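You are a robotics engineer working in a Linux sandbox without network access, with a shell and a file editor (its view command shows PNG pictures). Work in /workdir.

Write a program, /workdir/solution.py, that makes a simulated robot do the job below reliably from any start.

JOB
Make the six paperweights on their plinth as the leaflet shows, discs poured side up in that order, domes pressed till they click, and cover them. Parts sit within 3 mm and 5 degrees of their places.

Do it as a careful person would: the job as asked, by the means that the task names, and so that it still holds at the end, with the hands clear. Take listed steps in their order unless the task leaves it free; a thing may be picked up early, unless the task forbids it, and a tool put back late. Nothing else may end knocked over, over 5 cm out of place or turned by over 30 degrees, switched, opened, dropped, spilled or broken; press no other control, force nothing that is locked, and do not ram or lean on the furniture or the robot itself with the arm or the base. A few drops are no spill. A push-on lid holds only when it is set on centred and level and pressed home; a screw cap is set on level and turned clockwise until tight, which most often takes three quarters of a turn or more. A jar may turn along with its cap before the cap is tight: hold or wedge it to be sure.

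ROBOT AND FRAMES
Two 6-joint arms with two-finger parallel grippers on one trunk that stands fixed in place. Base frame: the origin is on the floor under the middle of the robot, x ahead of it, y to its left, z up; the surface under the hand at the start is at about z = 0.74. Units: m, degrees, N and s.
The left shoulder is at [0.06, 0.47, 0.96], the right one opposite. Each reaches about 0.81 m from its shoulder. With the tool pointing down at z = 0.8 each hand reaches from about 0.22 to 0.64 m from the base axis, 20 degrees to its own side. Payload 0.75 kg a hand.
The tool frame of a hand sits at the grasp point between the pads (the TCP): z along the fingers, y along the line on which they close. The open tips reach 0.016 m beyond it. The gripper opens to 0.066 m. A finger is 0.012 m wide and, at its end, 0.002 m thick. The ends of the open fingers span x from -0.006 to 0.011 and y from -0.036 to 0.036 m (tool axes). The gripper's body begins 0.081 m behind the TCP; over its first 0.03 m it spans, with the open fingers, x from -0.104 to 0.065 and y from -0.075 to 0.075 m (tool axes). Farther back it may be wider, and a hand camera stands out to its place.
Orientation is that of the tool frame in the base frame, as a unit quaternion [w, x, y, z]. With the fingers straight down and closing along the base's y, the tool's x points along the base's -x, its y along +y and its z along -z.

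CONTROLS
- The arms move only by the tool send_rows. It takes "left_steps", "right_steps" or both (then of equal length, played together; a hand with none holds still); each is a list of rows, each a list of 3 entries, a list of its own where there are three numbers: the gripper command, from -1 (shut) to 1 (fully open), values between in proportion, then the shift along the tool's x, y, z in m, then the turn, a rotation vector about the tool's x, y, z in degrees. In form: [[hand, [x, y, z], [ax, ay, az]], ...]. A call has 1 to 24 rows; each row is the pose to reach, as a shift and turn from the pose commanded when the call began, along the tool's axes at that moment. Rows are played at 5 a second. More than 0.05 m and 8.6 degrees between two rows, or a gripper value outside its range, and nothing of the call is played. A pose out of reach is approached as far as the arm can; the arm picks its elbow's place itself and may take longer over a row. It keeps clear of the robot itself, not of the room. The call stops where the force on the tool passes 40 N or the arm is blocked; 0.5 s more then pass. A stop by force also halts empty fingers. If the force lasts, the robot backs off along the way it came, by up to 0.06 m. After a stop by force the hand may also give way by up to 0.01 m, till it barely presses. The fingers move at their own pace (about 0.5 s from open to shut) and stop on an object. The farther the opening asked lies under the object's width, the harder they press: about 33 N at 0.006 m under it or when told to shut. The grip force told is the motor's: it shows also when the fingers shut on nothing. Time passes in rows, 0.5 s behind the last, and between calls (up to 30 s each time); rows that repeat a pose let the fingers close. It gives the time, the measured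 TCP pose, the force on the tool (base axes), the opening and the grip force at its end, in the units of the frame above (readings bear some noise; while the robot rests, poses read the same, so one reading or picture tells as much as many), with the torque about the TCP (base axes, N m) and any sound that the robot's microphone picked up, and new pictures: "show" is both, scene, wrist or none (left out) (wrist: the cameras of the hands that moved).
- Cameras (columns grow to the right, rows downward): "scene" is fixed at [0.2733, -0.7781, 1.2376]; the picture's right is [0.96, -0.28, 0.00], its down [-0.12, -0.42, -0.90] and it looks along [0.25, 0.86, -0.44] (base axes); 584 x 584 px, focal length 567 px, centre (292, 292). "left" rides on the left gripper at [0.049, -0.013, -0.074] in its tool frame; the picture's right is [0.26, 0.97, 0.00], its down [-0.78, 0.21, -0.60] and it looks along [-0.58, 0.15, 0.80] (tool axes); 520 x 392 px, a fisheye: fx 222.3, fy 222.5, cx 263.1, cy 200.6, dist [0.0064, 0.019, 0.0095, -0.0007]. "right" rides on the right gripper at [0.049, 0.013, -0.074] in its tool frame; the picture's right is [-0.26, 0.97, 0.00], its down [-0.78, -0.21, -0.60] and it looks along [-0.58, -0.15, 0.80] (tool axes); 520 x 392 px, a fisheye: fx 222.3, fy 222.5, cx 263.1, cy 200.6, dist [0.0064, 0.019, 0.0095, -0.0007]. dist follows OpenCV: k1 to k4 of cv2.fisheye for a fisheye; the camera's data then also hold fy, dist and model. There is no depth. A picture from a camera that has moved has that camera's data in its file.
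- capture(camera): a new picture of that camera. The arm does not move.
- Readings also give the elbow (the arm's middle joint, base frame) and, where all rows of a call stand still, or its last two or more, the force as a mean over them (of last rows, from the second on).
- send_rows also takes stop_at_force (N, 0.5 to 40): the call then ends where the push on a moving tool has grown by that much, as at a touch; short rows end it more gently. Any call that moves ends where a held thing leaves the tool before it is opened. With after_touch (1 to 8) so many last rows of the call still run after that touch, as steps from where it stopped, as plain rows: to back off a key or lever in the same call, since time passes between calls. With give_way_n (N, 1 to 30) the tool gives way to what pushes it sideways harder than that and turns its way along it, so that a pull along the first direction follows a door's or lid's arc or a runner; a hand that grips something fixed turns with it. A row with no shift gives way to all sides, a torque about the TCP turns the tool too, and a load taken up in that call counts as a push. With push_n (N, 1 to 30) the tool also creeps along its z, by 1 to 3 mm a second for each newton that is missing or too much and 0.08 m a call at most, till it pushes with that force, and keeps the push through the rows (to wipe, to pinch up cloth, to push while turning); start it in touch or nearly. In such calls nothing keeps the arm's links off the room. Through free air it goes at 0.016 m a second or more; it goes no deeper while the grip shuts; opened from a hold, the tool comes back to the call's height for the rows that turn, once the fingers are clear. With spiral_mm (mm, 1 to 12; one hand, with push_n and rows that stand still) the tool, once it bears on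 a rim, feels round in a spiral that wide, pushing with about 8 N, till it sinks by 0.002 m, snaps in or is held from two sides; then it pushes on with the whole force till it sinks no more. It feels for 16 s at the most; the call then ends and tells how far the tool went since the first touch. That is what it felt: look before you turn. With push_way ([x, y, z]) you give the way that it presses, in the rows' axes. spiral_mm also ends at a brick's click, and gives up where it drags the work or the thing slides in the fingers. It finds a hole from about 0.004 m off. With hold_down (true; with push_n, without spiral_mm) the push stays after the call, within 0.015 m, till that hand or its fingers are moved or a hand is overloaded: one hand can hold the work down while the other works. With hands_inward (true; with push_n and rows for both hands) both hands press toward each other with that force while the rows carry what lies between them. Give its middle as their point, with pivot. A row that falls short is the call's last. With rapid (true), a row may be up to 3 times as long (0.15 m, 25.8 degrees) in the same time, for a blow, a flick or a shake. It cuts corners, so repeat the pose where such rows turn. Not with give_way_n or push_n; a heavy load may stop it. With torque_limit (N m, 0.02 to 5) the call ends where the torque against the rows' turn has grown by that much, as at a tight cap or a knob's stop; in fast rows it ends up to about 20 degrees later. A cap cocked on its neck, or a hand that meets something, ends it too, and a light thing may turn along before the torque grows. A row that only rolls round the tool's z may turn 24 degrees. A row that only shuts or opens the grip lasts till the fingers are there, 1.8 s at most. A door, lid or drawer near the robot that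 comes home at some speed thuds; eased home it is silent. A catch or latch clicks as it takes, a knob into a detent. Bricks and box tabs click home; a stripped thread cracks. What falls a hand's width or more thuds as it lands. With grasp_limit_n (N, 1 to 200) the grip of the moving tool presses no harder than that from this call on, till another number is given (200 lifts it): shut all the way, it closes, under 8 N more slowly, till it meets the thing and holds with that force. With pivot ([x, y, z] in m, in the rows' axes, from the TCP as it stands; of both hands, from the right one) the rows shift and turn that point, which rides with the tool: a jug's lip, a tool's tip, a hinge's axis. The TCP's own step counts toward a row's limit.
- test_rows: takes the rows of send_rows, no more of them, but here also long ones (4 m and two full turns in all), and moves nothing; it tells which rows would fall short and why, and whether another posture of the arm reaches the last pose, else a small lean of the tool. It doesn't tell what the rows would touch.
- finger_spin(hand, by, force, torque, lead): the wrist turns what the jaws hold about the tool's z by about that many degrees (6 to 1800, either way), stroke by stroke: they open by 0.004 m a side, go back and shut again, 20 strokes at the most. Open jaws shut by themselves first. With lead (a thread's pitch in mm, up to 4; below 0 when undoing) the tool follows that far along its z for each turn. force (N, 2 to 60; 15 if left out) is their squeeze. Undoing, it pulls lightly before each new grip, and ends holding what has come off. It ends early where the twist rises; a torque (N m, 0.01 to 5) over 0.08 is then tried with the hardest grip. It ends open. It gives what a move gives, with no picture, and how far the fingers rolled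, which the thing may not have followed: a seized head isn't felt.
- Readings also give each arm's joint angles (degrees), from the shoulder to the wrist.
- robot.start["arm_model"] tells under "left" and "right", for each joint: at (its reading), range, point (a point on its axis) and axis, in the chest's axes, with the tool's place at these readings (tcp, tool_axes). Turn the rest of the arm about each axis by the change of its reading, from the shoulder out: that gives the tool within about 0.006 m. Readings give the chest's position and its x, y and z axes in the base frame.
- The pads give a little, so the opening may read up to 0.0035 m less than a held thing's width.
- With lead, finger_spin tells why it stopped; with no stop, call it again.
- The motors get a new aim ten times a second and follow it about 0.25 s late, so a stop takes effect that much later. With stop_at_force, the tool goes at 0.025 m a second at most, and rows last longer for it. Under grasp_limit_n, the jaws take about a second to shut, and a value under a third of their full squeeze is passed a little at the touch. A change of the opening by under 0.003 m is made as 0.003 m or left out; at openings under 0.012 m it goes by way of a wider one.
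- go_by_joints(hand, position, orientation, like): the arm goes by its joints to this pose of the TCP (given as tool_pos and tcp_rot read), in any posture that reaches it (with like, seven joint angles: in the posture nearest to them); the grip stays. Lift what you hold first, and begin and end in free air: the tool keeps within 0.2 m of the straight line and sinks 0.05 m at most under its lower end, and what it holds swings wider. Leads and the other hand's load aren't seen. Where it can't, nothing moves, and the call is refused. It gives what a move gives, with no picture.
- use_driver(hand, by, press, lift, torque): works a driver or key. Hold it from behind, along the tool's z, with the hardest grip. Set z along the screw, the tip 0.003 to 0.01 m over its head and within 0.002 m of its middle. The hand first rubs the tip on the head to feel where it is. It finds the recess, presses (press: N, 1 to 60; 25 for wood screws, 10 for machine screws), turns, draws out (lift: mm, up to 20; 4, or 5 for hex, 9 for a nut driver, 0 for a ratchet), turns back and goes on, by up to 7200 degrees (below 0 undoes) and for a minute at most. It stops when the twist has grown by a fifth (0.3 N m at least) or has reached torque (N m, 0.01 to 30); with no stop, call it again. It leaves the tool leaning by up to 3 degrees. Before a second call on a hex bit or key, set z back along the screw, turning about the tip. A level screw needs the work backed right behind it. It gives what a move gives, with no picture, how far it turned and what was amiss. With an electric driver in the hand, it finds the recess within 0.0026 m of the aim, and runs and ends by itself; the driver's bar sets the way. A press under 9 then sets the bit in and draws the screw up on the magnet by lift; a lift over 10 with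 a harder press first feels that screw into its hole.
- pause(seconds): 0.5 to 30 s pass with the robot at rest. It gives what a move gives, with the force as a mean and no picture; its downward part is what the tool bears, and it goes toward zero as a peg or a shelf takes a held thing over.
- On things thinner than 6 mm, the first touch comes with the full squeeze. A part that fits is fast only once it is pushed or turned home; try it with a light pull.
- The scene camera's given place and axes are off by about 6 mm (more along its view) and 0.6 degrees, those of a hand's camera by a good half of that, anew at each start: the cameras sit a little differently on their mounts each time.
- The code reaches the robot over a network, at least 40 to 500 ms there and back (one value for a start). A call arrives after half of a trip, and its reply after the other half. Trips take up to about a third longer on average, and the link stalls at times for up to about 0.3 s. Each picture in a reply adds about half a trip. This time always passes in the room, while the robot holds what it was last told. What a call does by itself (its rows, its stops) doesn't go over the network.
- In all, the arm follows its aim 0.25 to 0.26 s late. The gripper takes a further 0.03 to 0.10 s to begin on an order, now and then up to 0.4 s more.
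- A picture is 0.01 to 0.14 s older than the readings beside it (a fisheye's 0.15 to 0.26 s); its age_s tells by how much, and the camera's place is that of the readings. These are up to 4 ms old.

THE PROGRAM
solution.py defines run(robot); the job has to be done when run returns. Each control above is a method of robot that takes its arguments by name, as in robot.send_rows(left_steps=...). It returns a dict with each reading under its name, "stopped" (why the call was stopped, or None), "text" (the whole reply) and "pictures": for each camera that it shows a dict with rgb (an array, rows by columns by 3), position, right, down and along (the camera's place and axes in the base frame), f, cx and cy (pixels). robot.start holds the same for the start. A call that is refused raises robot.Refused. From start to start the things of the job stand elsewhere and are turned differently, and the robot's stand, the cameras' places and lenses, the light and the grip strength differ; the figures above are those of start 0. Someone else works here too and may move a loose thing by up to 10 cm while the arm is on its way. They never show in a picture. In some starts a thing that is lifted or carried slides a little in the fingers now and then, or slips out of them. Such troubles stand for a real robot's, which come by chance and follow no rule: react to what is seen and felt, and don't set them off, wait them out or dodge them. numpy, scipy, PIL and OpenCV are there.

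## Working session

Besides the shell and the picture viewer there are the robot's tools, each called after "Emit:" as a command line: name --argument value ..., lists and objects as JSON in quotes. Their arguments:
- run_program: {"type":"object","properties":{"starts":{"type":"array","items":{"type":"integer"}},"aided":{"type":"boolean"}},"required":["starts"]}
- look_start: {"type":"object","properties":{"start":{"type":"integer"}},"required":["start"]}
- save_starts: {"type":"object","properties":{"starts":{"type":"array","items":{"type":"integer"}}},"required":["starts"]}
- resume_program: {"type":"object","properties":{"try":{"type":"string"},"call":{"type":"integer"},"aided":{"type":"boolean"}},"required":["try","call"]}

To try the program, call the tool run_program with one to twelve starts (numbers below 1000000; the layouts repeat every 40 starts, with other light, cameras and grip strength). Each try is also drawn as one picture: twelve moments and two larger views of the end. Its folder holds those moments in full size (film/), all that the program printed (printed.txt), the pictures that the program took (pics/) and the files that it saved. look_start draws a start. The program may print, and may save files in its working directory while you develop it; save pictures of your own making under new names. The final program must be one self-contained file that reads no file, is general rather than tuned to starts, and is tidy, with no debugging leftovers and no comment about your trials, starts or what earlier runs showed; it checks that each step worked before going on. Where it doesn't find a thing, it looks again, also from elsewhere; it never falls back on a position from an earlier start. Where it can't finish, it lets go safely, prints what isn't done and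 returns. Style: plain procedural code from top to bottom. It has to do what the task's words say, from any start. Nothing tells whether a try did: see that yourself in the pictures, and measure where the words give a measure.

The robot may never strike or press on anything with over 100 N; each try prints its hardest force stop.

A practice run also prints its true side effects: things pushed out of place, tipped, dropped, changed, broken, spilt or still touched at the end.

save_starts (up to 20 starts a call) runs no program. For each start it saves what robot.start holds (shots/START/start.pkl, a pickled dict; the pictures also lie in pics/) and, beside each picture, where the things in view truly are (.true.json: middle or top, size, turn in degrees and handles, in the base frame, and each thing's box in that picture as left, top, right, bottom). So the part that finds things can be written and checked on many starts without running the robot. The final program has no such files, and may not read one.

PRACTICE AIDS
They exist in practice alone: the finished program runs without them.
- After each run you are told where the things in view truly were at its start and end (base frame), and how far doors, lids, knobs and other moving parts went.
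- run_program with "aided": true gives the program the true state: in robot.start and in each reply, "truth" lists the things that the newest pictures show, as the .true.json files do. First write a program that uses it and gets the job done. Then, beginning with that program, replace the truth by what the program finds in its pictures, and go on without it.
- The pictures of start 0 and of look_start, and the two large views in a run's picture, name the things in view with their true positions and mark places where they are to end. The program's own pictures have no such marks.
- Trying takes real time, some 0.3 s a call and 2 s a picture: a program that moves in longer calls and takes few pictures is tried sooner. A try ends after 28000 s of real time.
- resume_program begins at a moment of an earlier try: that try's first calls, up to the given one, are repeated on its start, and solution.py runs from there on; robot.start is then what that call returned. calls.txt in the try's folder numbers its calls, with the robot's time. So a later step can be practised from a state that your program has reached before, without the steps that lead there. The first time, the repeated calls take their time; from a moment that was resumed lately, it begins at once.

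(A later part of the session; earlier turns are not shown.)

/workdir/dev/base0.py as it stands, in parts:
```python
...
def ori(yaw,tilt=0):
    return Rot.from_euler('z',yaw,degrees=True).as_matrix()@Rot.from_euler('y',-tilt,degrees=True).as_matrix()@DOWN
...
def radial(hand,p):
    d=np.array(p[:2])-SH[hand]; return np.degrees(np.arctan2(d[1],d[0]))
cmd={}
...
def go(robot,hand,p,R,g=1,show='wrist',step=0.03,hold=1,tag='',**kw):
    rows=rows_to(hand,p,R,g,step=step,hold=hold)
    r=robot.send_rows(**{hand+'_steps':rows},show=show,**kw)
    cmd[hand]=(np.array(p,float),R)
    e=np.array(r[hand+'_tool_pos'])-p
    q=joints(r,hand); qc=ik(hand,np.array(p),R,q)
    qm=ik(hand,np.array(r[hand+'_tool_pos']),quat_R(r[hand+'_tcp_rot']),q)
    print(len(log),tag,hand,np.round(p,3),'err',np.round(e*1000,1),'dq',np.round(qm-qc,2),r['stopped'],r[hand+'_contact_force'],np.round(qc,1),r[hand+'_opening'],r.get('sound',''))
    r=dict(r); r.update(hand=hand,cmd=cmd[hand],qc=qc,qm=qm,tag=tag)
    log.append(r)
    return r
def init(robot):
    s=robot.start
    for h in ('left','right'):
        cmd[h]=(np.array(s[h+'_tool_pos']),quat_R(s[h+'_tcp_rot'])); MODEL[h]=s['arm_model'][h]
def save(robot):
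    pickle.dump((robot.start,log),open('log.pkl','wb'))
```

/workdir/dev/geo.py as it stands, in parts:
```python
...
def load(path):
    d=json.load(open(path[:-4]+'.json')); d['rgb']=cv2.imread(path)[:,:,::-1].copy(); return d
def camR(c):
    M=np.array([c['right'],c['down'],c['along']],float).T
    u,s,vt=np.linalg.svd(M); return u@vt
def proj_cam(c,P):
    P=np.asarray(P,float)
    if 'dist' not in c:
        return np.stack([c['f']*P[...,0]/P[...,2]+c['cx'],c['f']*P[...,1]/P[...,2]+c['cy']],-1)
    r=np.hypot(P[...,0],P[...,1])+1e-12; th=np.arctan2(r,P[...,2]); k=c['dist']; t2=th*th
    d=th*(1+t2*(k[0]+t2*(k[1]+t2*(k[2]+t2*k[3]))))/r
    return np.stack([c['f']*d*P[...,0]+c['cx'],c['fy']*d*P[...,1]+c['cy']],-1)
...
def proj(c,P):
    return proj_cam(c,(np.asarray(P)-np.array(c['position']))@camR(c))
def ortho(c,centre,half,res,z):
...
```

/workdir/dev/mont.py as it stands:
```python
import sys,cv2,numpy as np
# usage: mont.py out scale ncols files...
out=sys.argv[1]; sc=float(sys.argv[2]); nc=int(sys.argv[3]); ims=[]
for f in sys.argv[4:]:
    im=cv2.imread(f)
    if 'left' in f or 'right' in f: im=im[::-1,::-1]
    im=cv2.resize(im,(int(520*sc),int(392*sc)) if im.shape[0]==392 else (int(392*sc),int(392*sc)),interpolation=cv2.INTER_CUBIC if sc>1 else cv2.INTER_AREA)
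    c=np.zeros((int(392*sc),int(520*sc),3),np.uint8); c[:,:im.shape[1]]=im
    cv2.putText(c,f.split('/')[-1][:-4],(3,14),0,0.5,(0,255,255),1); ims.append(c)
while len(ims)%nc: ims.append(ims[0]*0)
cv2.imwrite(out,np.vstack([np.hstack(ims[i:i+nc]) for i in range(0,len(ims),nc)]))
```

```bash
cd /workdir/dev; cat > plfit.py <<'EOF'
from geo import *
import pickle,glob,sys
def model(par):
    a,b,px,py,r=par
    P=[];N=[];K=[]
    for s in (-1,1):
        for t in np.linspace(-0.95,0.95,40): P.append([t*a,s*b,0]);N.append([0,-s,0]);K.append(0)
        for t in np.linspace(-0.93,0.93,26): P.append([s*a,t*b,0]);N.append([-s,0,0]);K.append(0)
    for i in (-1,0,1):
        for j in (-.5,.5):
            for t in np.arange(32)*np.pi/16:
                P.append([i*px+r*np.cos(t),j*py+r*np.sin(t),0]);N.append([np.cos(t),np.sin(t),0]);K.append(1)
    return np.array(P),np.array(N),np.array(K)
def edges(c,g,R,t,par,rng):
    P,N,K=model(par)
    uv=proj_cam(c,P@R.T+t); T=np.cross(N,[0,0,1.])
    d=proj_cam(c,(P+T*1e-4)@R.T+t)-uv; n=np.stack([-d[:,1],d[:,0]],1); n/=np.linalg.norm(n,axis=1)[:,None]
    n*=np.sign(((proj_cam(c,(P+N*1e-4)@R.T+t)-uv)*n).sum(1))[:,None]
    s=np.arange(-rng-1,rng+1.01,0.25)
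    pts=uv[:,None]+s[None,:,None]*n[:,None]
    v=ndi.map_coordinates(g,[pts[...,1],pts[...,0]],order=1,cval=0)
    gr=(v[:,8:]-v[:,:-8]); hi=v[:,8:]; ss=s[4:-4]
    sc=gr*(hi>0.6*np.percentile(g,97))
    k=sc.argmax(1); i=np.arange(len(k))
    ok=(sc[i,k]>np.where(K==1,8,30))&(k>0)&(k<len(ss)-1)&(c['free'][np.clip(uv[:,1].astype(int),0,391),np.clip(uv[:,0].astype(int),0,519)])
    return uv+ss[k][:,None]*n,n,ok,K
def fit(c,R,t,par,rngs=(14,10,7,4,3,2,2)):
    g=cv2.GaussianBlur(c['rgb'].astype(np.float32).mean(2),(0,0),0.6)
    P,N,K=model(par)
    for rng in rngs:
        e,n,ok,K=edges(c,g,R,t,par,rng)
        if ok.sum()<20: return None
        def res(x):
            return ((proj_cam(c,P[ok]@(Rot.from_rotvec(x[:3]).as_matrix()@R).T+t+x[3:])-e[ok])*n[ok]).sum(1)
        x=least_squares(res,np.zeros(6),loss='cauchy',f_scale=rng/5,x_scale=[.01]*3+[.001]*3).x
        R=Rot.from_rotvec(x[:3]).as_matrix()@R; t=t+x[3:]
    e,n,ok,K=edges(c,g,R,t,par,2)
    r=((proj_cam(c,P@R.T+t)-e)*n).sum(1)
    return R,t,e,n,ok,r
def free_mask(cs):
    m=np.max([c['rgb'].mean(2) for c in cs],0)<95
    return ~ndi.binary_dilation(ndi.binary_opening(m,iterations=2),iterations=5)
if __name__=='__main__':
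    par=[0.098,0.065,0.066,0.062,0.022]
    out=[]
    for s in (5,6):
        st,log=pickle.load(open(f'../runs/004_start{s}/log.pkl','rb'))
        pl=[t for t in st['truth'] if 'plinth' in t['name']][0]
        Rp=Rot.from_euler('z',pl['yaw'],degrees=True).as_matrix(); tp=np.r_[pl['centre'][:2],0.765]
        for hand in ('left','right'):
            L=[r for r in log if r['tag']=='view' and r['hand']==hand]
            fm=free_mask([r['pictures'][hand] for r in L]); prev=(np.eye(3),np.zeros(3))
            for r in L:
                c=r['pictures'][hand]; c['free']=fm; C=camR(c)
                R0=C.T@Rp; t0=C.T@(tp-c['position'])
                best=None
                for k in range(8):
                    D=prev[0] if k==0 else Rot.from_rotvec(np.random.randn(3)*0.03).as_matrix()
                    f=fit(c,D@R0,D@t0+(prev[1] if k==0 else 0),par)
                    if f is None: continue
                    sc=(f[4]&(abs(f[5])<1)).sum()
                    if best is None or sc>best[0]: best=(sc,f)
                f=best[1]; D=f[0]@R0.T; prev=(D,f[1]-D@t0)
                Ct=Rp@f[0].T; pt=tp-Ct@f[1]
                tcp=pt+Ct@C.T@(np.array(r[hand+'_tool_pos'])-c['position'])
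                print(s,hand,best[0],f[4].sum(),'rms %.2f'%np.sqrt(np.mean(f[5][f[4]]**2)),'rot(tool)',np.round(quat:=Rot.from_matrix(r['cmd'][1].T@Ct@C.T@r['cmd'][1]).as_rotvec(degrees=True),1),'cam',np.round((pt-c['position'])*1000,1),'tcp',np.round((tcp-r[hand+'_tool_pos'])*1000,1))
                out.append((s,hand,r,f,Rp,tp))
    pickle.dump(out,open('plfits.pkl','wb'))
EOF
python3 plfit.py
```

```text
5 left 128 148 rms 0.68 rot(tool) [-2.1  2.3  0.8] cam [3.1 0.6 5.9] tcp [4.6 3.8 4.6]
5 left 175 202 rms 0.62 rot(tool) [-3.   1.3  1.1] cam [3.1 0.8 6.7] tcp [4.4 3.9 6.4]
5 left 146 176 rms 0.70 rot(tool) [-2.1  2.4  0.7] cam [ 5.1 -0.7  6.9] tcp [6.8 2.6 5.6]
5 left 173 193 rms 0.58 rot(tool) [-3.   3.   0.9] cam [ 2.2 -4.3  7.5] tcp [2.9 0.4 5.5]
5 left 178 244 rms 0.85 rot(tool) [-3.   0.9  0.8] cam [0.9 1.8 4.3] tcp [2.6 4.6 4.2]
5 left 177 221 rms 0.71 rot(tool) [-2.9  1.2  1.3] cam [ 2.5 -0.1  6.6] tcp [3.1 2.8 6.2]
5 left 164 199 rms 0.71 rot(tool) [-3.   0.6  1. ] cam [3.7 1.8 6.6] tcp [5.2 4.4 6.8]
5 left 197 251 rms 0.80 rot(tool) [-3.9 -0.2  0.9] cam [-2.2 -0.5  2.4] tcp [0.2 2.9 3.6]
5 left 161 195 rms 0.71 rot(tool) [-3.8  2.7 -0.5] cam [ 1.3 -7.2  6.9] tcp [ 4.1 -1.4  6. ]
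5 left 143 170 rms 0.66 rot(tool) [-2.4  2.3  1. ] cam [ 5.2 -1.2  7.4] tcp [6.7 2.2 6.2]
5 left 159 194 rms 0.73 rot(tool) [-2.6  2.8  0.1] cam [ 3.  -3.6  9. ] tcp [5.3 0.8 7.8]
5 left 183 224 rms 0.76 rot(tool) [-2.9  3.3 -0.4] cam [ 2.2 -6.   7.3] tcp [ 4.1 -0.3  5.2]
5 left 146 173 rms 0.67 rot(tool) [-4.   1.7  0.2] cam [ 2.3 -4.5  7.3] tcp [4.7 0.2 7.2]
5 left 185 250 rms 0.77 rot(tool) [-2.9  2.  -0.2] cam [ 4.  -3.1  6.7] tcp [6.2 1.2 6.3]
5 right 132 151 rms 0.65 rot(tool) [-0.4  0.7  1.6] cam [-3.8  7.7  8.3] tcp [-3.2  6.3  7.8]
5 right 196 251 rms 0.81 rot(tool) [ 0.1 -0.4  1.7] cam [-5.4  7.5  3.2] tcp [-3.8  7.1  3.5]
5 right 191 236 rms 0.72 rot(tool) [-0.1 -0.7  1.8] cam [-4.1  7.2  2.3] tcp [-2.6  7.1  2.8]
5 right 189 231 rms 0.76 rot(tool) [-0.4 -0.5  1.8] cam [-2.7  7.4  3.2] tcp [-1.9  6.8  3.5]
5 right 117 132 rms 0.57 rot(tool) [-0.3 -0.6  2. ] cam [-3.5  6.9  3.3] tcp [-2.1  6.8  3.7]
5 right 209 228 rms 0.57 rot(tool) [-0.3 -0.9  1.5] cam [-3.4  4.5  2.8] tcp [-2.3  4.9  3.5]
5 right 196 243 rms 0.75 rot(tool) [-0.1 -0.4  1.7] cam [-5.1  6.8  3.6] tcp [-3.8  6.4  3.9]
5 right 188 229 rms 0.78 rot(tool) [ 0.1 -0.6  1.7] cam [-3.4  8.4  4.9] tcp [-2.5  7.2  5.3]
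5 right 140 177 rms 0.76 rot(tool) [-0.7 -0.9  1.3] cam [-2.3  3.   4.2] tcp [-1.4  3.1  4.7]
5 right 140 156 rms 0.62 rot(tool) [-0.7 -2.3  1.2] cam [-2.9 -0.7  0.3] tcp [-1.9  2.   1.7]
5 right 196 239 rms 0.74 rot(tool) [-0.3 -0.3  1.5] cam [-3.1  6.6  3.2] tcp [-2.4  6.1  3.4]
5 right 165 191 rms 0.70 rot(tool) [-1.7 -1.7  0.9] cam [-2.2 -2.9  1.9] tcp [-1.4 -0.6  2.8]
5 right 190 238 rms 0.74 rot(tool) [-0.1 -1.3  1.9] cam [-4.4  8.   2. ] tcp [-2.4  8.1  2.9]
5 right 163 186 rms 0.65 rot(tool) [-1.5 -4.   1. ] cam [-1.8 -8.6 -3.9] tcp [-1.5 -3.4 -1.2]
6 left 159 197 rms 0.71 rot(tool) [ 0.2  0.3 -2.1] cam [0.9 0.5 1.8] tcp [2.1 1.7 1.5]
6 left 164 197 rms 0.69 rot(tool) [ 0.7  0.7 -1.6] cam [7.5 2.  1. ] tcp [6.9 3.2 0.3]
6 left 181 212 rms 0.63 rot(tool) [ 0.3  0.4 -2.2] cam [2.6 0.7 2.7] tcp [3.8 2.  2.3]
6 left 166 192 rms 0.64 rot(tool) [-2.7 -1.2 -1.8] cam [-9.8 -1.  -2.7] tcp [-5.3  1.3 -0.9]
6 left 183 264 rms 0.86 rot(tool) [-0.   0.4 -2. ] cam [0.9 0.5 1.5] tcp [1.5 2.4 1.1]
6 left 136 159 rms 0.66 rot(tool) [ 1.1  1.8 -2.2] cam [10.7  1.   1.7] tcp [ 8.6  2.7 -0.4]
6 left 166 221 rms 0.82 rot(tool) [-0.   0.6 -2. ] cam [2.1 0.  3.4] tcp [2.1 2.2 3. ]
6 left 178 229 rms 0.79 rot(tool) [ 0.3 -0.3 -1.9] cam [ 0.5  3.2 -2.4] tcp [ 1.   4.2 -2.2]
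6 left 183 249 rms 0.78 rot(tool) [ 0.1  0.6 -2. ] cam [ 2.3 -0.4  2.4] tcp [3.1 1.5 2. ]
6 left 158 184 rms 0.64 rot(tool) [ 0.1  0.3 -2. ] cam [2.2 0.7 1.4] tcp [3.4 2.  1.2]
6 left 196 228 rms 0.68 rot(tool) [ 0.2  0.5 -1.9] cam [2.7 0.8 2.2] tcp [3.7 2.2 1.9]
6 left 178 255 rms 0.89 rot(tool) [-0.2  0.1 -2. ] cam [-0.1  0.8  0.3] tcp [1.3 2.2 0.2]
6 left 158 194 rms 0.75 rot(tool) [-0.1  0.7 -2.1] cam [ 1.4 -0.6  2. ] tcp [1.9 1.6 1.4]
6 left 202 251 rms 0.75 rot(tool) [-0.1  0.4 -1.9] cam [2.8 0.4 1. ] tcp [3.7 2.1 0.8]
6 right 151 188 rms 0.70 rot(tool) [-4.  -1.4  2.2] cam [-2.3 -8.4  5.1] tcp [-5.1 -6.4  5.4]
6 right 206 273 rms 0.79 rot(tool) [-3.9 -1.6  2.3] cam [  0.2 -10.4   4. ] tcp [-2.4 -7.9  4.7]
6 right 200 245 rms 0.70 rot(tool) [-4.3 -1.5  2. ] cam [-1.8 -8.1  2.2] tcp [-4.3 -5.   2.5]
6 right 195 239 rms 0.73 rot(tool) [-3.7  1.6  2. ] cam [-1.3 -3.5  7.9] tcp [-5.2 -2.1  6. ]
6 right 136 156 rms 0.58 rot(tool) [-3.4 -1.3  3.4] cam [-2.  -8.3  4.4] tcp [-3.1 -7.1  4.7]
6 right 219 266 rms 0.71 rot(tool) [-4.  -1.4  2.4] cam [-2.8 -6.9  2.3] tcp [-5.  -4.3  2.7]
6 right 192 242 rms 0.76 rot(tool) [-5.4 -2.1  0.5] cam [  4.5 -12.1  -0.1] tcp [-0.3 -7.   0.5]
6 right 156 209 rms 0.82 rot(tool) [-3.9  1.6  1.7] cam [-1.7 -4.7  7. ] tcp [-5.5 -2.4  5.1]
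6 right 160 185 rms 0.68 rot(tool) [-4.5  0.4  2.4] cam [-5.7 -6.8  2.2] tcp [-7.9 -3.3  1. ]
6 right 150 186 rms 0.70 rot(tool) [-4.2 -0.9  1.8] cam [-1.2 -7.8  6.1] tcp [-4.6 -5.8  5.9]
6 right 172 227 rms 0.82 rot(tool) [-5.6  0.6  1.7] cam [ 5.8 -9.8  5.7] tcp [ 0.5 -6.7  4.2]
6 right 148 195 rms 0.80 rot(tool) [-3.3  1.6  2.6] cam [-1.8 -4.5  7.6] tcp [-5.1 -4.1  5.4]
6 right 196 259 rms 0.81 rot(tool) [-4.7 -0.3  1.6] cam [-1.  -8.1  4.1] tcp [-4.8 -5.1  3.4]
6 right 182 246 rms 0.83 rot(tool) [-3.6 -1.6  2.6] cam [-1.1 -9.2  4.5] tcp [-3.1 -7.2  5.1]
```

```bash
cd /workdir/dev; cat > plcal.py <<'EOF'
from plfit import *
from scipy.sparse import lil_matrix
out=pickle.load(open('plfits.pkl','rb'))
par=np.array([0.098,0.065,0.066,0.062,0.022])
fits=[o[3] for o in out]
keys=sorted(set((o[0],o[1]) for o in out))
intr=np.zeros((len(keys),4))
def cam(o,intr):
    c=dict(o[2]['pictures'][o[1]]); d=intr[keys.index((o[0],o[1]))]
    c['f']+=d[0]; c['fy']+=d[0]; c['cx']+=d[1]; c['cy']+=d[2]; c['dist']=c['dist']+[d[3]*0.01,0,0,0]; return c
for it in range(4):
    n=len(out); K=model(par)[2]
    def res(x):
        p=np.r_[par[:2]+x[:2]*1e-3,0.066,par[3:]+x[2:4]*1e-3]; P,N,K=model(p); r=[]
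        I=x[6:6+4*len(keys)].reshape(-1,4)*(it>=2)+intr
        for i,(o,f) in enumerate(zip(out,fits)):
            y=x[6+4*len(keys)+6*i:][:6]; ok=f[4]
            r.append(((proj_cam(cam(o,I),P[ok]@(Rot.from_rotvec(y[:3]*0.01).as_matrix()@f[0]).T+f[1]+y[3:]*1e-3)-f[2][ok])*f[3][ok]).sum(1)+np.where(K[ok]==0,x[4],x[5]))
        return np.concatenate(r)
    m=6+4*len(keys); S=lil_matrix((sum(f[4].sum() for f in fits),m+6*n)); k=0
    for i,f in enumerate(fits):
        c=f[4].sum(); S[k:k+c,:m]=1; S[k:k+c,m+6*i:m+6*i+6]=1; k+=c
    x=np.zeros(m+6*n)
    from scipy.optimize._numdiff import approx_derivative
    for _ in range(6):
        r=res(x); Jm=approx_derivative(res,x,sparsity=S,method='2-point',abs_step=1e-4); w=1/(1+(r/0.4)**2)
        A=(Jm.T@Jm.multiply(w[:,None])).toarray(); x-=np.linalg.solve(A+1e-3*np.eye(len(x)),Jm.T@(w*r))
    par=np.r_[par[:2]+x[:2]*1e-3,0.066,par[3:]+x[2:4]*1e-3]; intr=intr+x[6:m].reshape(-1,4)*(it>=2)
    print(par,x[4:6],np.median(abs(res(x))),'\n',intr.round(2))
    for i,(o,f) in enumerate(zip(out,fits)):
        y=x[m+6*i:][:6]
        fits[i]=fit(cam(o,intr),Rot.from_rotvec(y[:3]*0.01).as_matrix()@f[0],f[1]+y[3:]*1e-3,par,(5,3,2))
for o,f in zip(out,fits):
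    s,hand,r,_,Rp,tp=o; c=r['pictures'][hand]; C=camR(c)
    Ct=Rp@f[0].T; pt=tp-Ct@f[1]
    tcp=pt+Ct@C.T@(np.array(r[hand+'_tool_pos'])-c['position'])
    print(s,hand,f[4].sum(),'med %.2f'%np.median(abs(f[5][f[4]])),'rot(tool)',np.round(Rot.from_matrix(r['cmd'][1].T@Ct@C.T@r['cmd'][1]).as_rotvec(degrees=True),1),'tcp',np.round((tcp-r[hand+'_tool_pos'])*1000,1),np.round(r['qm']-r['qc'],1))
pickle.dump([(o[0],o[1],o[2],f,o[4],o[5]) for o,f in zip(out,fits)],open('plfits2.pkl','wb'))
EOF
time python3 plcal.py
```

```text
[0.09798792 0.06499001 0.066      0.06588704 0.02197493] [-0.18943499  0.22508518] 0.41156453263188675 
 [[0. 0. 0. 0.]
 [0. 0. 0. 0.]
 [0. 0. 0. 0.]
 [0. 0. 0. 0.]]
[0.09792288 0.06495932 0.066      0.06605626 0.02205182] [-0.24467402  0.20531667] 0.1692636146083344 
 [[0. 0. 0. 0.]
 [0. 0. 0. 0.]
 [0. 0. 0. 0.]
 [0. 0. 0. 0.]]
[0.09807995 0.06509102 0.066      0.06600364 0.0221368 ] [-0.09653045  0.12420589] 0.9867858425856113 
 [[ 1.68 -0.42 -0.92 -0.07]
 [ 0.48  1.47 -1.44 -0.1 ]
 [ 1.42 -0.22  1.76  0.04]
 [ 2.04 -1.73 -1.04 -0.42]]
[0.09807981 0.06509576 0.066      0.06601798 0.02214857] [-0.09815981  0.1160601 ] 0.27704256356683954 
 [[ 1.42 -0.72 -1.14 -0.  ]
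 [ 0.62  1.42 -0.92 -0.15]
 [ 1.36 -0.35  1.5   0.03]
 [ 1.97 -2.07 -1.3  -0.42]]
5 left 165 med 0.25 rot(tool) [-1.7  2.5  1.1] tcp [4.2 5.3 6.4] [-0.1 -0.4  0.2  0.3 -0.1 -0.1]
5 left 204 med 0.00 rot(tool) [-2.6  1.4  1.3] tcp [3.2 5.3 7.5] [-0.1  1.3 -0.6  0.4  0.  -0.5]
5 left 176 med 0.25 rot(tool) [-2.3  2.   0.7] tcp [4.9 5.2 5.1] [-0.1 -0.2 -0.   0.1  0.1  0.4]
5 left 240 med 0.25 rot(tool) [-2.2  2.1  1. ] tcp [1.4 5.4 5.3] [-0.2 -0.4  0.5  0.3 -0.1 -0.1]
5 left 277 med 0.25 rot(tool) [-2.7  1.2  0.9] tcp [1.4 5.2 5.3] [-0.2 -0.2  0.3  0.5 -0.2 -0.4]
5 left 224 med 0.25 rot(tool) [-2.6  1.3  1.4] tcp [1.6 3.8 6.7] [-0.5  1.4 -0.3  0.5  0.2 -0.4]
5 left 215 med 0.00 rot(tool) [-2.8  1.   1.2] tcp [3.3 5.  8.9] [-0.1 -0.6  0.   0.2 -0.2 -0.1]
5 left 274 med 0.25 rot(tool) [-2.9  0.6  1.1] tcp [1.  4.3 6.3] [ 0.   0.2  0.1  0.7  0.1 -0.2]
5 left 216 med 0.25 rot(tool) [-2.6  1.6  0.1] tcp [3.7 4.9 6.5] [-0.1 -0.2 -0.8  0.4  0.   0.1]
5 left 176 med 0.25 rot(tool) [-2.   2.   1.1] tcp [6.  4.2 5.9] [-0.1  1.7 -1.1  0.   0.5  0.2]
5 left 194 med 0.25 rot(tool) [-2.3  2.2  0.4] tcp [4.5 4.1 7. ] [-0.2 -0.2 -0.1  0.3 -0.1  0.1]
5 left 249 med 0.25 rot(tool) [-2.2  2.4  0.4] tcp [2.9 5.2 5.9] [-0.2 -0.7  0.9  0.3 -0.1 -0.3]
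5 left 208 med 0.25 rot(tool) [-2.8  1.2  0.8] tcp [3.6 4.2 8.8] [-0.1  0.  -1.2  0.3  0.7 -0.1]
5 left 252 med 0.25 rot(tool) [-2.5  1.6  0.1] tcp [5.1 3.8 6.5] [-0.1  1.3 -0.4  0.2 -0.1  0.4]
5 right 169 med 0.25 rot(tool) [-1.2 -1.1  1. ] tcp [-3.   1.6  5. ] [ 0.  -0.5  0.6 -0.3 -0.1  0.4]
5 right 254 med 0.25 rot(tool) [-1.  -1.4  0.9] tcp [-3.   1.8  3.6] [ 0.1 -0.   0.  -0.3  0.2  0. ]
5 right 254 med 0.25 rot(tool) [-1.2 -1.   1. ] tcp [-2.3  3.1  3.7] [ 0.1  1.2 -0.2 -0.1 -0.  -0.1]
5 right 236 med 0.25 rot(tool) [-1.4 -0.7  0.9] tcp [-2.3  3.6  3.6] [-0.2  1.2  0.4 -0.2 -0.1 -0.2]
5 right 143 med 0.25 rot(tool) [-1.2 -0.9  1.3] tcp [-3.1  2.5  5.8] [ 0.   0.  -1.  -0.5  0.6  0.3]
5 right 228 med 0.25 rot(tool) [-0.9 -1.   1.1] tcp [-2.8  2.9  3.5] [-0.1  1.1  0.5 -0.  -0.1 -0.3]
5 right 255 med 0.25 rot(tool) [-1.  -0.7  0.9] tcp [-3.3  2.8  4.6] [-0.1 -0.1  0.1  0.2  0.2  0.1]
5 right 244 med 0.25 rot(tool) [-1.5 -0.6  1. ] tcp [-1.8  3.1  4.7] [-0.2  1.4 -0.1 -0.3 -0.1 -0.3]
5 right 188 med 0.25 rot(tool) [-1.3 -0.6  1.1] tcp [-1.5  3.   4.7] [-0.2  1.4 -0.6 -0.2  0.3 -0.3]
5 right 179 med 0.25 rot(tool) [-1.3 -0.8  1. ] tcp [-3.3  3.1  5.7] [-0.1  0.1 -0.1 -0.1  0.3  0.4]
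5 right 256 med 0.25 rot(tool) [-1.4 -0.9  0.9] tcp [-2.5  2.   3.4] [-0.3  1.5 -0.3 -0.4 -0.  -0.5]
5 right 225 med 0.25 rot(tool) [-1.5 -0.4  0.8] tcp [-2.1  2.4  5.9] [ 0.1  0.  -0.4 -0.4  0.3 -0.2]
5 right 257 med 0.25 rot(tool) [-1.1 -1.5  1. ] tcp [-2.1  4.3  4. ] [-0.2  2.  -1.3 -0.   0.4  0.1]
5 right 219 med 0.25 rot(tool) [-1.3 -1.3  0.9] tcp [-2.8  1.5  4.9] [-0.1 -0.1  0.2 -0.   0.5  0.3]
6 left 208 med 0.00 rot(tool) [-0. -0. -2.] tcp [1.4 1.7 3.3] [ 0.3 -0.4  0.4  0.   0.1  0.3]
6 left 212 med 0.25 rot(tool) [-0.3 -0.1 -2. ] tcp [2.  2.2 2.6] [ 0.1  1.5 -1.   0.   0.4 -0.2]
6 left 217 med 0.25 rot(tool) [-0.2 -0.2 -2.1] tcp [2.  2.6 2.6] [ 0.  -0.2  0.3 -0.  -0.2  0.1]
6 left 225 med 0.25 rot(tool) [ 0.2  0.3 -2. ] tcp [1.8 2.4 3.2] [ 0.1  0.  -0.5  0.   0.6 -0.1]
6 left 284 med 0.25 rot(tool) [-0.2  0.  -1.9] tcp [0.5 2.2 2.9] [ 0.3  0.2 -0.3  0.1  0.  -0.1]
6 left 195 med 0.25 rot(tool) [ 0.   0.2 -2. ] tcp [2.  2.2 3.5] [ 0.   1.8 -1.1  0.2  0.5 -0. ]
6 left 240 med 0.25 rot(tool) [-0.2  0.  -1.9] tcp [1.6 2.1 4.2] [ 0.1  0.2 -0.9 -0.   0.1 -0.2]
6 left 250 med 0.25 rot(tool) [-0.5 -0.  -2. ] tcp [0.6 1.4 2.4] [ 0.4  0.8 -0.4  0.2  0.2 -0.3]
6 left 256 med 0.25 rot(tool) [-0.1 -0.1 -2. ] tcp [1.9 2.  3.1] [-0.  -0.2 -0.8  0.2 -0.1  0.5]
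6 left 184 med 0.00 rot(tool) [-0.1 -0.1 -2. ] tcp [2.3 2.3 3.1] [-0.3  1.3 -0.4  0.   0.3  0. ]
6 left 226 med 0.25 rot(tool) [-0.1 -0.3 -2. ] tcp [2.  2.6 2.3] [-0.2 -0.6  0.7  0.1 -0.4 -0. ]
6 left 271 med 0.25 rot(tool) [-0.3  0.1 -2. ] tcp [1.  1.5 2.9] [ 0.1 -0.1 -0.  -0.2  0.2 -0. ]
6 left 219 med 0.25 rot(tool) [-0.3  0.1 -2. ] tcp [1.5 1.7 2.6] [-0.1  1.5 -0.6  0.2  0.3 -0.5]
6 left 253 med 0.25 rot(tool) [-0.3 -0.2 -2. ] tcp [2.1 1.9 2.3] [-0.2  1.5  0.1  0.3 -0.1  0.1]
6 right 199 med 0.00 rot(tool) [-3.6 -1.2  2.6] tcp [-5.4 -8.4  6.2] [ 0.  -0.3  0.5 -0.5  0.1  0.5]
6 right 273 med 0.25 rot(tool) [-3.1 -1.2  2.6] tcp [-4.3 -9.5  5.7] [ 0.1  1.8 -0.2 -0.5  0.5  0.4]
6 right 261 med 0.25 rot(tool) [-3.6 -0.8  2.4] tcp [-5.7 -6.7  5.9] [ 0.1  0.1 -0.5 -0.4 -0.  -0.1]
6 right 237 med 0.25 rot(tool) [-3.3  1.3  2.3] tcp [-8.2 -4.   5.8] [-0.3  1.6  0.1 -0.4  0.1 -0.3]
6 right 154 med 0.00 rot(tool) [-3.  -0.7  4. ] tcp [-4.6 -8.3  6.5] [-0.1 -0.2 -0.6 -0.6  0.4  0.6]
6 right 268 med 0.25 rot(tool) [-3.5 -1.1  2.8] tcp [-6.8 -6.6  4.8] [ 0.2  1.4  0.2 -0.4 -0.3  0.3]
6 right 259 med 0.25 rot(tool) [-3.8 -1.4  1.4] tcp [-5.9 -7.9  5.4] [ 0.  -0.3  0.3 -0.4  0.   0.2]
6 right 216 med 0.25 rot(tool) [-3.5  1.6  1.9] tcp [-7.8 -4.2  6.4] [-0.   1.6 -0.6 -0.5  0.1 -0.2]
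6 right 206 med 0.25 rot(tool) [-3.3  1.8  2.3] tcp [-8.  -2.8  6.8] [-0.2  2.1 -1.8 -0.4  0.9 -0.1]
6 right 201 med 0.00 rot(tool) [-3.8 -0.8  2.2] tcp [-4.8 -7.6  6.5] [ 0.   0.4 -0.8 -0.5  0.6  0.4]
6 right 242 med 0.25 rot(tool) [-3.6  0.   2.3] tcp [-6.7 -7.7  5.1] [-0.2  1.9 -0.4 -0.8  0.5 -0.4]
6 right 210 med 0.25 rot(tool) [-3.1  1.7  2.9] tcp [-6.6 -6.   6. ] [-0.   0.2 -0.5 -0.7  0.8 -0. ]
6 right 265 med 0.25 rot(tool) [-3.9  0.1  1.8] tcp [-6.5 -6.3  5.9] [ 0.   1.5 -0.2 -0.5 -0.   0.3]
6 right 260 med 0.00 rot(tool) [-3.1 -1.2  2.9] tcp [-3.7 -8.9  6.1] [-0.2  1.5 -0.3 -0.6  0.1  0.2]
real	0m13.515s
user	0m13.305s
sys	0m0.249s
```

```bash
cd /workdir
cat dev/base0.py > solution.py; cat >> solution.py <<'EOF'
def path(robot,hand,pts,R,g=1,tag='',**kw):
    p0,R0=cmd[hand]
    rows=[[g,list(map(float,R0.T@(np.array(p)-p0))),[0,0,0]] for p in pts]
    r=robot.send_rows(**{hand+'_steps':rows},show='none',**kw)
    cmd[hand]=(np.array(pts[-1],float),R0)
    r=dict(r); r.update(hand=hand,cmd=cmd[hand],tag=tag); log.append(r); return r
def run(robot):
    init(robot)
    import builtins; pr=builtins.print
    globals()['print']=lambda *a:None
    go(robot,'right',[0.33,-0.4,0.98],ori(15),show='none')
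    for p in (np.array([0.33,0.03,0.83]),np.array([0.52,0.25,0.84])):
        R=ori(radial('left',p)); Z=np.array([0,0,1.]); X=-R[:,0]; Y=R[:,1]
        go(robot,'left',p+Z*0.03,R,show='none')
        for name,h,n in (('fast15',0.015,1),('slow15',0.015,6),('slow30',0.03,12),('vslow15',0.015,20)):
            for k in range(6):
                path(robot,'left',[p+Z*h*1.5]*2,R,tag='up')
                path(robot,'left',[p+Z*h*1.5*(1-i/n) for i in range(1,n+1)],R,tag=name)
        for k in range(6):
            path(robot,'left',[p+Z*(0.02 if k%2 else -0.02)+X*0.01*(k%3-1)]*2,R,tag='up')
            path(robot,'left',[p+(Z*0.012+Y*0.005+X*0.004)*(-1)**i*(1-i/10) for i in range(11)],R,tag='dither')
        path(robot,'left',[p+Z*0.03]*2,R,tag='up')
        for i in range(20): path(robot,'left',[p+Z*(0.02-0.001*i)],R,tag='stepz')
        for i in range(12): path(robot,'left',[p+Z*0.001+X*0.001*i],R,tag='stepx')
        for i in range(12): path(robot,'left',[p+Z*0.001+X*0.001*(11-i)],R,tag='stepx')
        for i in range(12): path(robot,'left',[p+Z*0.001+Y*0.001*i],R,tag='stepy')
        for i in range(12): path(robot,'left',[p+Z*0.001+Y*0.001*(11-i)],R,tag='stepy')
        for i in range(6): path(robot,'left',[p+Z*0.001]*5,R,tag='rest')
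    save(robot)
EOF
cat > dev/an1.py <<'EOF'
import pickle,numpy as np,sys,itertools
np.set_printoptions(precision=1,suppress=True,linewidth=220)
st,log=pickle.load(open(sys.argv[1]+'/log.pkl','rb'))
log=[r for r in log if r['tag'] not in('','up')]
for tag,L in itertools.groupby(log,lambda r:r['tag']):
    L=list(L); R=L[0]['cmd'][1]*[-1,1,-1]
    E=np.array([R.T@(np.array(r['left_tool_pos'])-(r['cmd'][0] if not tag.startswith('step') else L[0]['cmd'][0])) for r in L])*1000
    if tag.startswith('step') or tag=='rest': print(tag);print(E.T)
    else: print(tag,'mean',E.mean(0),'sd',E.std(0))
EOF
```

```text
(no output)
```

Emit:
run_program --starts '[5]'

```text
start 5: the program ran to its end; ended at 367 s after 273 calls; force stops 0; side effects: none; picture: runs/005_start5/film.png
truly, at the start (base frame, m): slate plinth middle [0.45, -0.015, 0.752], turned 7.0 degrees; metal setting middle [0.426, 0.266, 0.758], turned -25.0 degrees; teal poured disc middle [0.44, -0.307, 0.759], turned -90.0 degrees; metal setting middle [0.407, 0.195, 0.756], turned -1.0 degrees; orange poured disc middle [0.498, -0.307, 0.759], turned -90.0 degrees; metal setting middle [0.525, 0.274, 0.758], turned -90.0 degrees; purple poured disc middle [0.44, -0.183, 0.759], turned -90.0 degrees; metal setting middle [0.525, 0.202, 0.758], turned -90.0 degrees; yellow poured disc middle [0.498, -0.245, 0.759], turned -90.0 degrees; metal setting middle [0.592, 0.256, 0.758], turned -111.0 degrees; blue poured disc middle [0.498, -0.183, 0.759], turned -90.0 degrees; metal setting middle [0.622, 0.174, 0.758], turned 145.0 degrees; pink poured disc middle [0.44, -0.245, 0.759], turned -90.0 degrees; clear cover middle [0.623, -0.245, 0.784], turned -90.0 degrees; glass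 dome middle [0.417, 0.423, 0.76], turned -101.0 degrees; glass dome middle [0.453, 0.346, 0.76], turned -90.0 degrees
truly, at the end (base frame, m): slate plinth middle [0.45, -0.015, 0.752], turned 7.0 degrees; metal setting middle [0.426, 0.266, 0.758], turned -25.0 degrees; teal poured disc middle [0.44, -0.307, 0.759], turned -90.0 degrees; metal setting middle [0.407, 0.195, 0.756], turned -1.0 degrees; orange poured disc middle [0.498, -0.307, 0.759], turned -90.0 degrees; metal setting middle [0.525, 0.274, 0.758], turned -90.0 degrees; purple poured disc middle [0.44, -0.183, 0.759], turned -90.0 degrees; metal setting middle [0.525, 0.202, 0.758], turned -90.0 degrees; yellow poured disc middle [0.498, -0.245, 0.759], turned -90.0 degrees; metal setting middle [0.592, 0.256, 0.758], turned -111.0 degrees; blue poured disc middle [0.498, -0.183, 0.759], turned -90.0 degrees; metal setting middle [0.622, 0.174, 0.758], turned 145.0 degrees; pink poured disc middle [0.44, -0.245, 0.759], turned -90.0 degrees; clear cover middle [0.623, -0.245, 0.784], turned -90.0 degrees; glass dome middle [0.417, 0.423, 0.76], turned -101.0 degrees; glass dome middle [0.453, 0.346, 0.76], turned -90.0 degrees
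```

```bash
cd /workdir; python3 dev/an1.py $(ls -d runs/*_start5 | tail -1)
```

```text
fast15 mean [ 2.5 -1.   5. ] sd [0.9 0.2 1.4]
slow15 mean [ 2.  -0.7  6.1] sd [0.3 0.1 0.4]
slow30 mean [ 2.  -0.7  6.5] sd [0.3 0.1 0.4]
vslow15 mean [ 2.  -0.6  6.3] sd [0.3 0.1 0.7]
dither mean [-0.7 -0.2 -3.2] sd [1.4 0.5 6.2]
stepz
[[ -1.6  -1.2  -1.1  -0.9  -0.8  -0.4   0.1   0.1   0.6   1.1   1.4   1.3   1.5   2.1   2.    2.2   2.2   2.1   2.1   1.4]
 [  0.7   0.6   0.5   0.5   0.5   0.6   0.6   0.6   0.6   0.5   0.4   0.6   0.6   0.4   0.4   0.3   0.3   0.2   0.2   0.3]
 [ -3.4  -4.   -4.   -4.1  -4.   -3.8  -4.   -4.1  -4.2  -4.5  -5.   -6.   -6.4  -7.6  -8.1  -8.7  -9.2 -10.9 -11.4 -12.5]]
stepx
[[  1.3   1.1   0.6   2.3   3.8   5.    6.3   7.5   8.    9.3   9.4  11.   11.   11.1  11.    9.3   6.9   6.9   4.9   3.3   2.4   0.4  -1.   -1.4]
 [  0.2   0.3   0.2   0.3   0.3   0.1   0.3   0.2   0.1   0.2   0.2   0.2   0.2   0.1   0.1   0.   -0.1  -0.1  -0.1  -0.2  -0.1   0.   -0.2  -0.2]
 [  6.2   4.4   2.4   2.8   2.8   2.8   2.4   2.4   2.9   2.2   2.2   2.6   2.4   2.4   2.3   0.3  -2.8  -2.8  -5.6  -7.7  -9.  -10.7 -11.  -10.3]]
stepy
[[ -1.9  -2.1  -2.1  -2.4  -2.3  -2.5  -2.5  -2.2  -2.1  -2.4  -2.2  -2.1  -2.1  -2.   -2.1  -2.1  -2.1  -2.1  -2.1  -1.6  -1.7  -1.8  -1.6  -1.6]
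 [ -0.2  -0.2  -0.2   0.3   1.8   2.8   3.3   4.5   4.8   5.7   7.3   8.4   8.4   8.4   8.4   8.3   7.6   7.6   6.5   4.6   4.    3.1   2.4   1.8]
 [-10.3 -10.4 -10.3 -10.1  -9.8  -9.8  -9.5  -9.3  -9.1  -8.8  -8.6  -8.5  -8.3  -8.1  -7.9  -7.7  -7.5  -7.3  -7.3  -6.9  -6.8  -6.6  -6.6  -6.5]]
rest
[[-1.5 -1.4 -1.3 -1.2 -1.4 -1.4]
 [ 1.7  1.4  1.3  1.2  1.4  1.4]
 [-6.2 -6.  -5.8 -5.6 -5.2 -5. ]]
fast15 mean [ 1.4 -0.6  2.7] sd [0.5 0.1 0.7]
slow15 mean [ 1.  -1.7  3.9] sd [0.4 0.1 0.4]
slow30 mean [ 1.2 -1.9  4.4] sd [0.5 0.1 0.5]
vslow15 mean [ 0.6 -2.1  3.7] sd [0.4 0.2 0.4]
dither mean [-2.5 -2.1 -5.6] sd [1.5 0.4 6.7]
stepz
[[ -1.7  -1.3  -1.3  -0.4  -0.4  -0.4  -0.3  -0.2  -0.2   0.5   0.   -0.3  -0.5  -0.2   0.2  -0.5  -0.1   0.    0.1   0. ]
 [ -2.6  -2.6  -2.6  -2.4  -2.4  -2.4  -2.6  -2.6  -2.6  -2.3  -2.5  -2.7  -2.7  -2.6  -2.8  -2.7  -2.7  -2.6  -2.6  -2.6]
 [ -4.7  -4.9  -5.   -5.2  -5.3  -5.4  -6.2  -6.6  -6.7  -7.2  -8.   -9.2  -9.7  -9.9 -10.4 -12.8 -12.9 -14.1 -14.3 -15.3]]
stepx
[[ -0.5  -0.5  -0.4   1.3   2.2   3.4   4.5   5.5   6.6   7.6   8.2   9.1   9.5   9.6   9.5   8.1   6.2   6.2   4.    2.9   3.   -0.   -1.6  -2.7]
 [ -2.7  -2.6  -2.4  -2.6  -2.5  -2.6  -2.5  -2.5  -2.5  -2.5  -2.6  -2.6  -2.7  -2.6  -2.7  -2.4  -2.8  -2.7  -2.5  -2.5  -2.6  -2.5  -2.7  -2.4]
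 [  2.9   2.7   1.    0.8   0.6   0.4   0.3   0.3   0.5   0.5   0.3   0.6   0.5   0.4   0.3  -0.7  -3.5  -3.7  -6.3  -7.6  -7.6 -11.  -12.5 -11.7]]
stepy
[[ -2.7  -2.7  -2.8  -2.7  -2.6  -2.7  -3.   -3.2  -3.1  -3.   -2.9  -3.   -3.   -2.9  -2.9  -2.8  -2.7  -2.7  -2.7  -2.6  -2.6  -2.9  -2.9  -3. ]
 [ -2.4  -2.4  -2.3  -1.3  -0.4   0.5   2.2   2.9   3.9   4.7   5.4   6.1   6.1   6.1   6.1   6.3   6.1   5.8   3.9   2.3   2.3   0.6   0.5  -1.2]
 [-11.6 -11.4 -11.3 -11.2 -11.  -10.8 -11.3 -11.2 -11.1 -11.  -10.7 -10.5 -10.3 -10.2 -10.1 -10.1 -10.   -9.8  -9.5  -9.4  -9.3  -9.1  -9.   -9. ]]
rest
[[-3.  -3.  -2.9 -2.8 -2.8 -2.8]
 [-1.2 -1.3 -1.4 -1.5 -1.5 -1.6]
 [-8.8 -8.6 -8.5 -8.4 -8.2 -8. ]]
```

```bash
cd /workdir/dev; python3 -c "
from geo import *
rows=[]
for hand in ('left','right'):
  ims=[]
  for s in (0,1,2,3):
    c=load(f'../shots/{s}/pics/000_{hand}.png')
    im=c['rgb'].astype(float); im=(255*(im/255)**0.55).astype(np.uint8)
    S=3;x0,y0=(170,100); cr=cv2.resize(im[y0:y0+150,x0:x0+190],None,fx=S,fy=S,interpolation=cv2.INTER_CUBIC)
    sg=-1 if hand=='left' else 1
    R=np.array([[-0.26*sg,0.97,0],[-0.78,-0.21*sg,-0.6],[-0.58,-0.15*sg,0.8]]); u,_,vt=np.linalg.svd(R); R=u@vt; t=np.array([0.049,0.013*sg,-0.074])
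    for y in (-0.033,0.033):
      for x in (-0.006,0.006):
        for z in (0.016,0):
          uv=(proj_cam(c,R@(np.array([x,y,z])-t))-[x0,y0]+0.5)*S
          cv2.circle(cr,tuple(uv.astype(int)),2,(255,0,0),-1)
    ims.append(cr)
  rows+= [np.hstack(ims[:3])]
ims=[]
for n in ('014_right','015_right','013_scene'):
    c=load(f'../runs/003_start0/pics/{n}.png'); im=c['rgb'].astype(float); im=(255*(im/255)**0.55).astype(np.uint8)
    if 'scene' in n: cr=cv2.resize(im[60:285,230:515],(570,450),interpolation=cv2.INTER_CUBIC)
    else: cr=cv2.resize(im[y0:y0+150,x0:x0+190],None,fx=S,fy=S,interpolation=cv2.INTER_CUBIC)
    ims.append(cr)
rows.append(np.hstack(ims))
cv2.imwrite('../v/a.png',np.vstack(rows)[:,:,::-1])
import pickle
for hand in ('left','right'):
  A=[];B=[]
  for s in range(20):
    d=pickle.load(open(f'../shots/{s}/start.pkl','rb')); c=d['pictures'][hand]; q=d[hand+'_tcp_rot']; T=Rot.from_quat(q[1:]+q[:1]).as_matrix()
    A.append(T.T@(c['position']-d[hand+'_tool_pos'])); B.append(T.T@camR(c))
  print(np.mean(A,0),np.std(A,0)); print(np.mean(B,0),np.std(B,0).max())
"
```

```text
[ 0.04857081 -0.01301794 -0.07348912] [0.00032045 0.00037092 0.00020012]
[[ 2.56513781e-01 -7.75852293e-01 -5.76412076e-01]
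 [ 9.66539244e-01  2.05790580e-01  1.53133538e-01]
 [-1.88928060e-04 -5.96406665e-01  8.02680643e-01]] 0.0011493921719911632
[ 0.04855125  0.01289744 -0.07360833] [0.00056309 0.00059327 0.00014526]
[[-2.56693303e-01 -7.75795782e-01 -5.76408762e-01]
 [ 9.66491557e-01 -2.05918509e-01 -1.53261691e-01]
 [ 2.06317348e-04 -5.96436178e-01  8.02659122e-01]] 0.0011241912369617355
```

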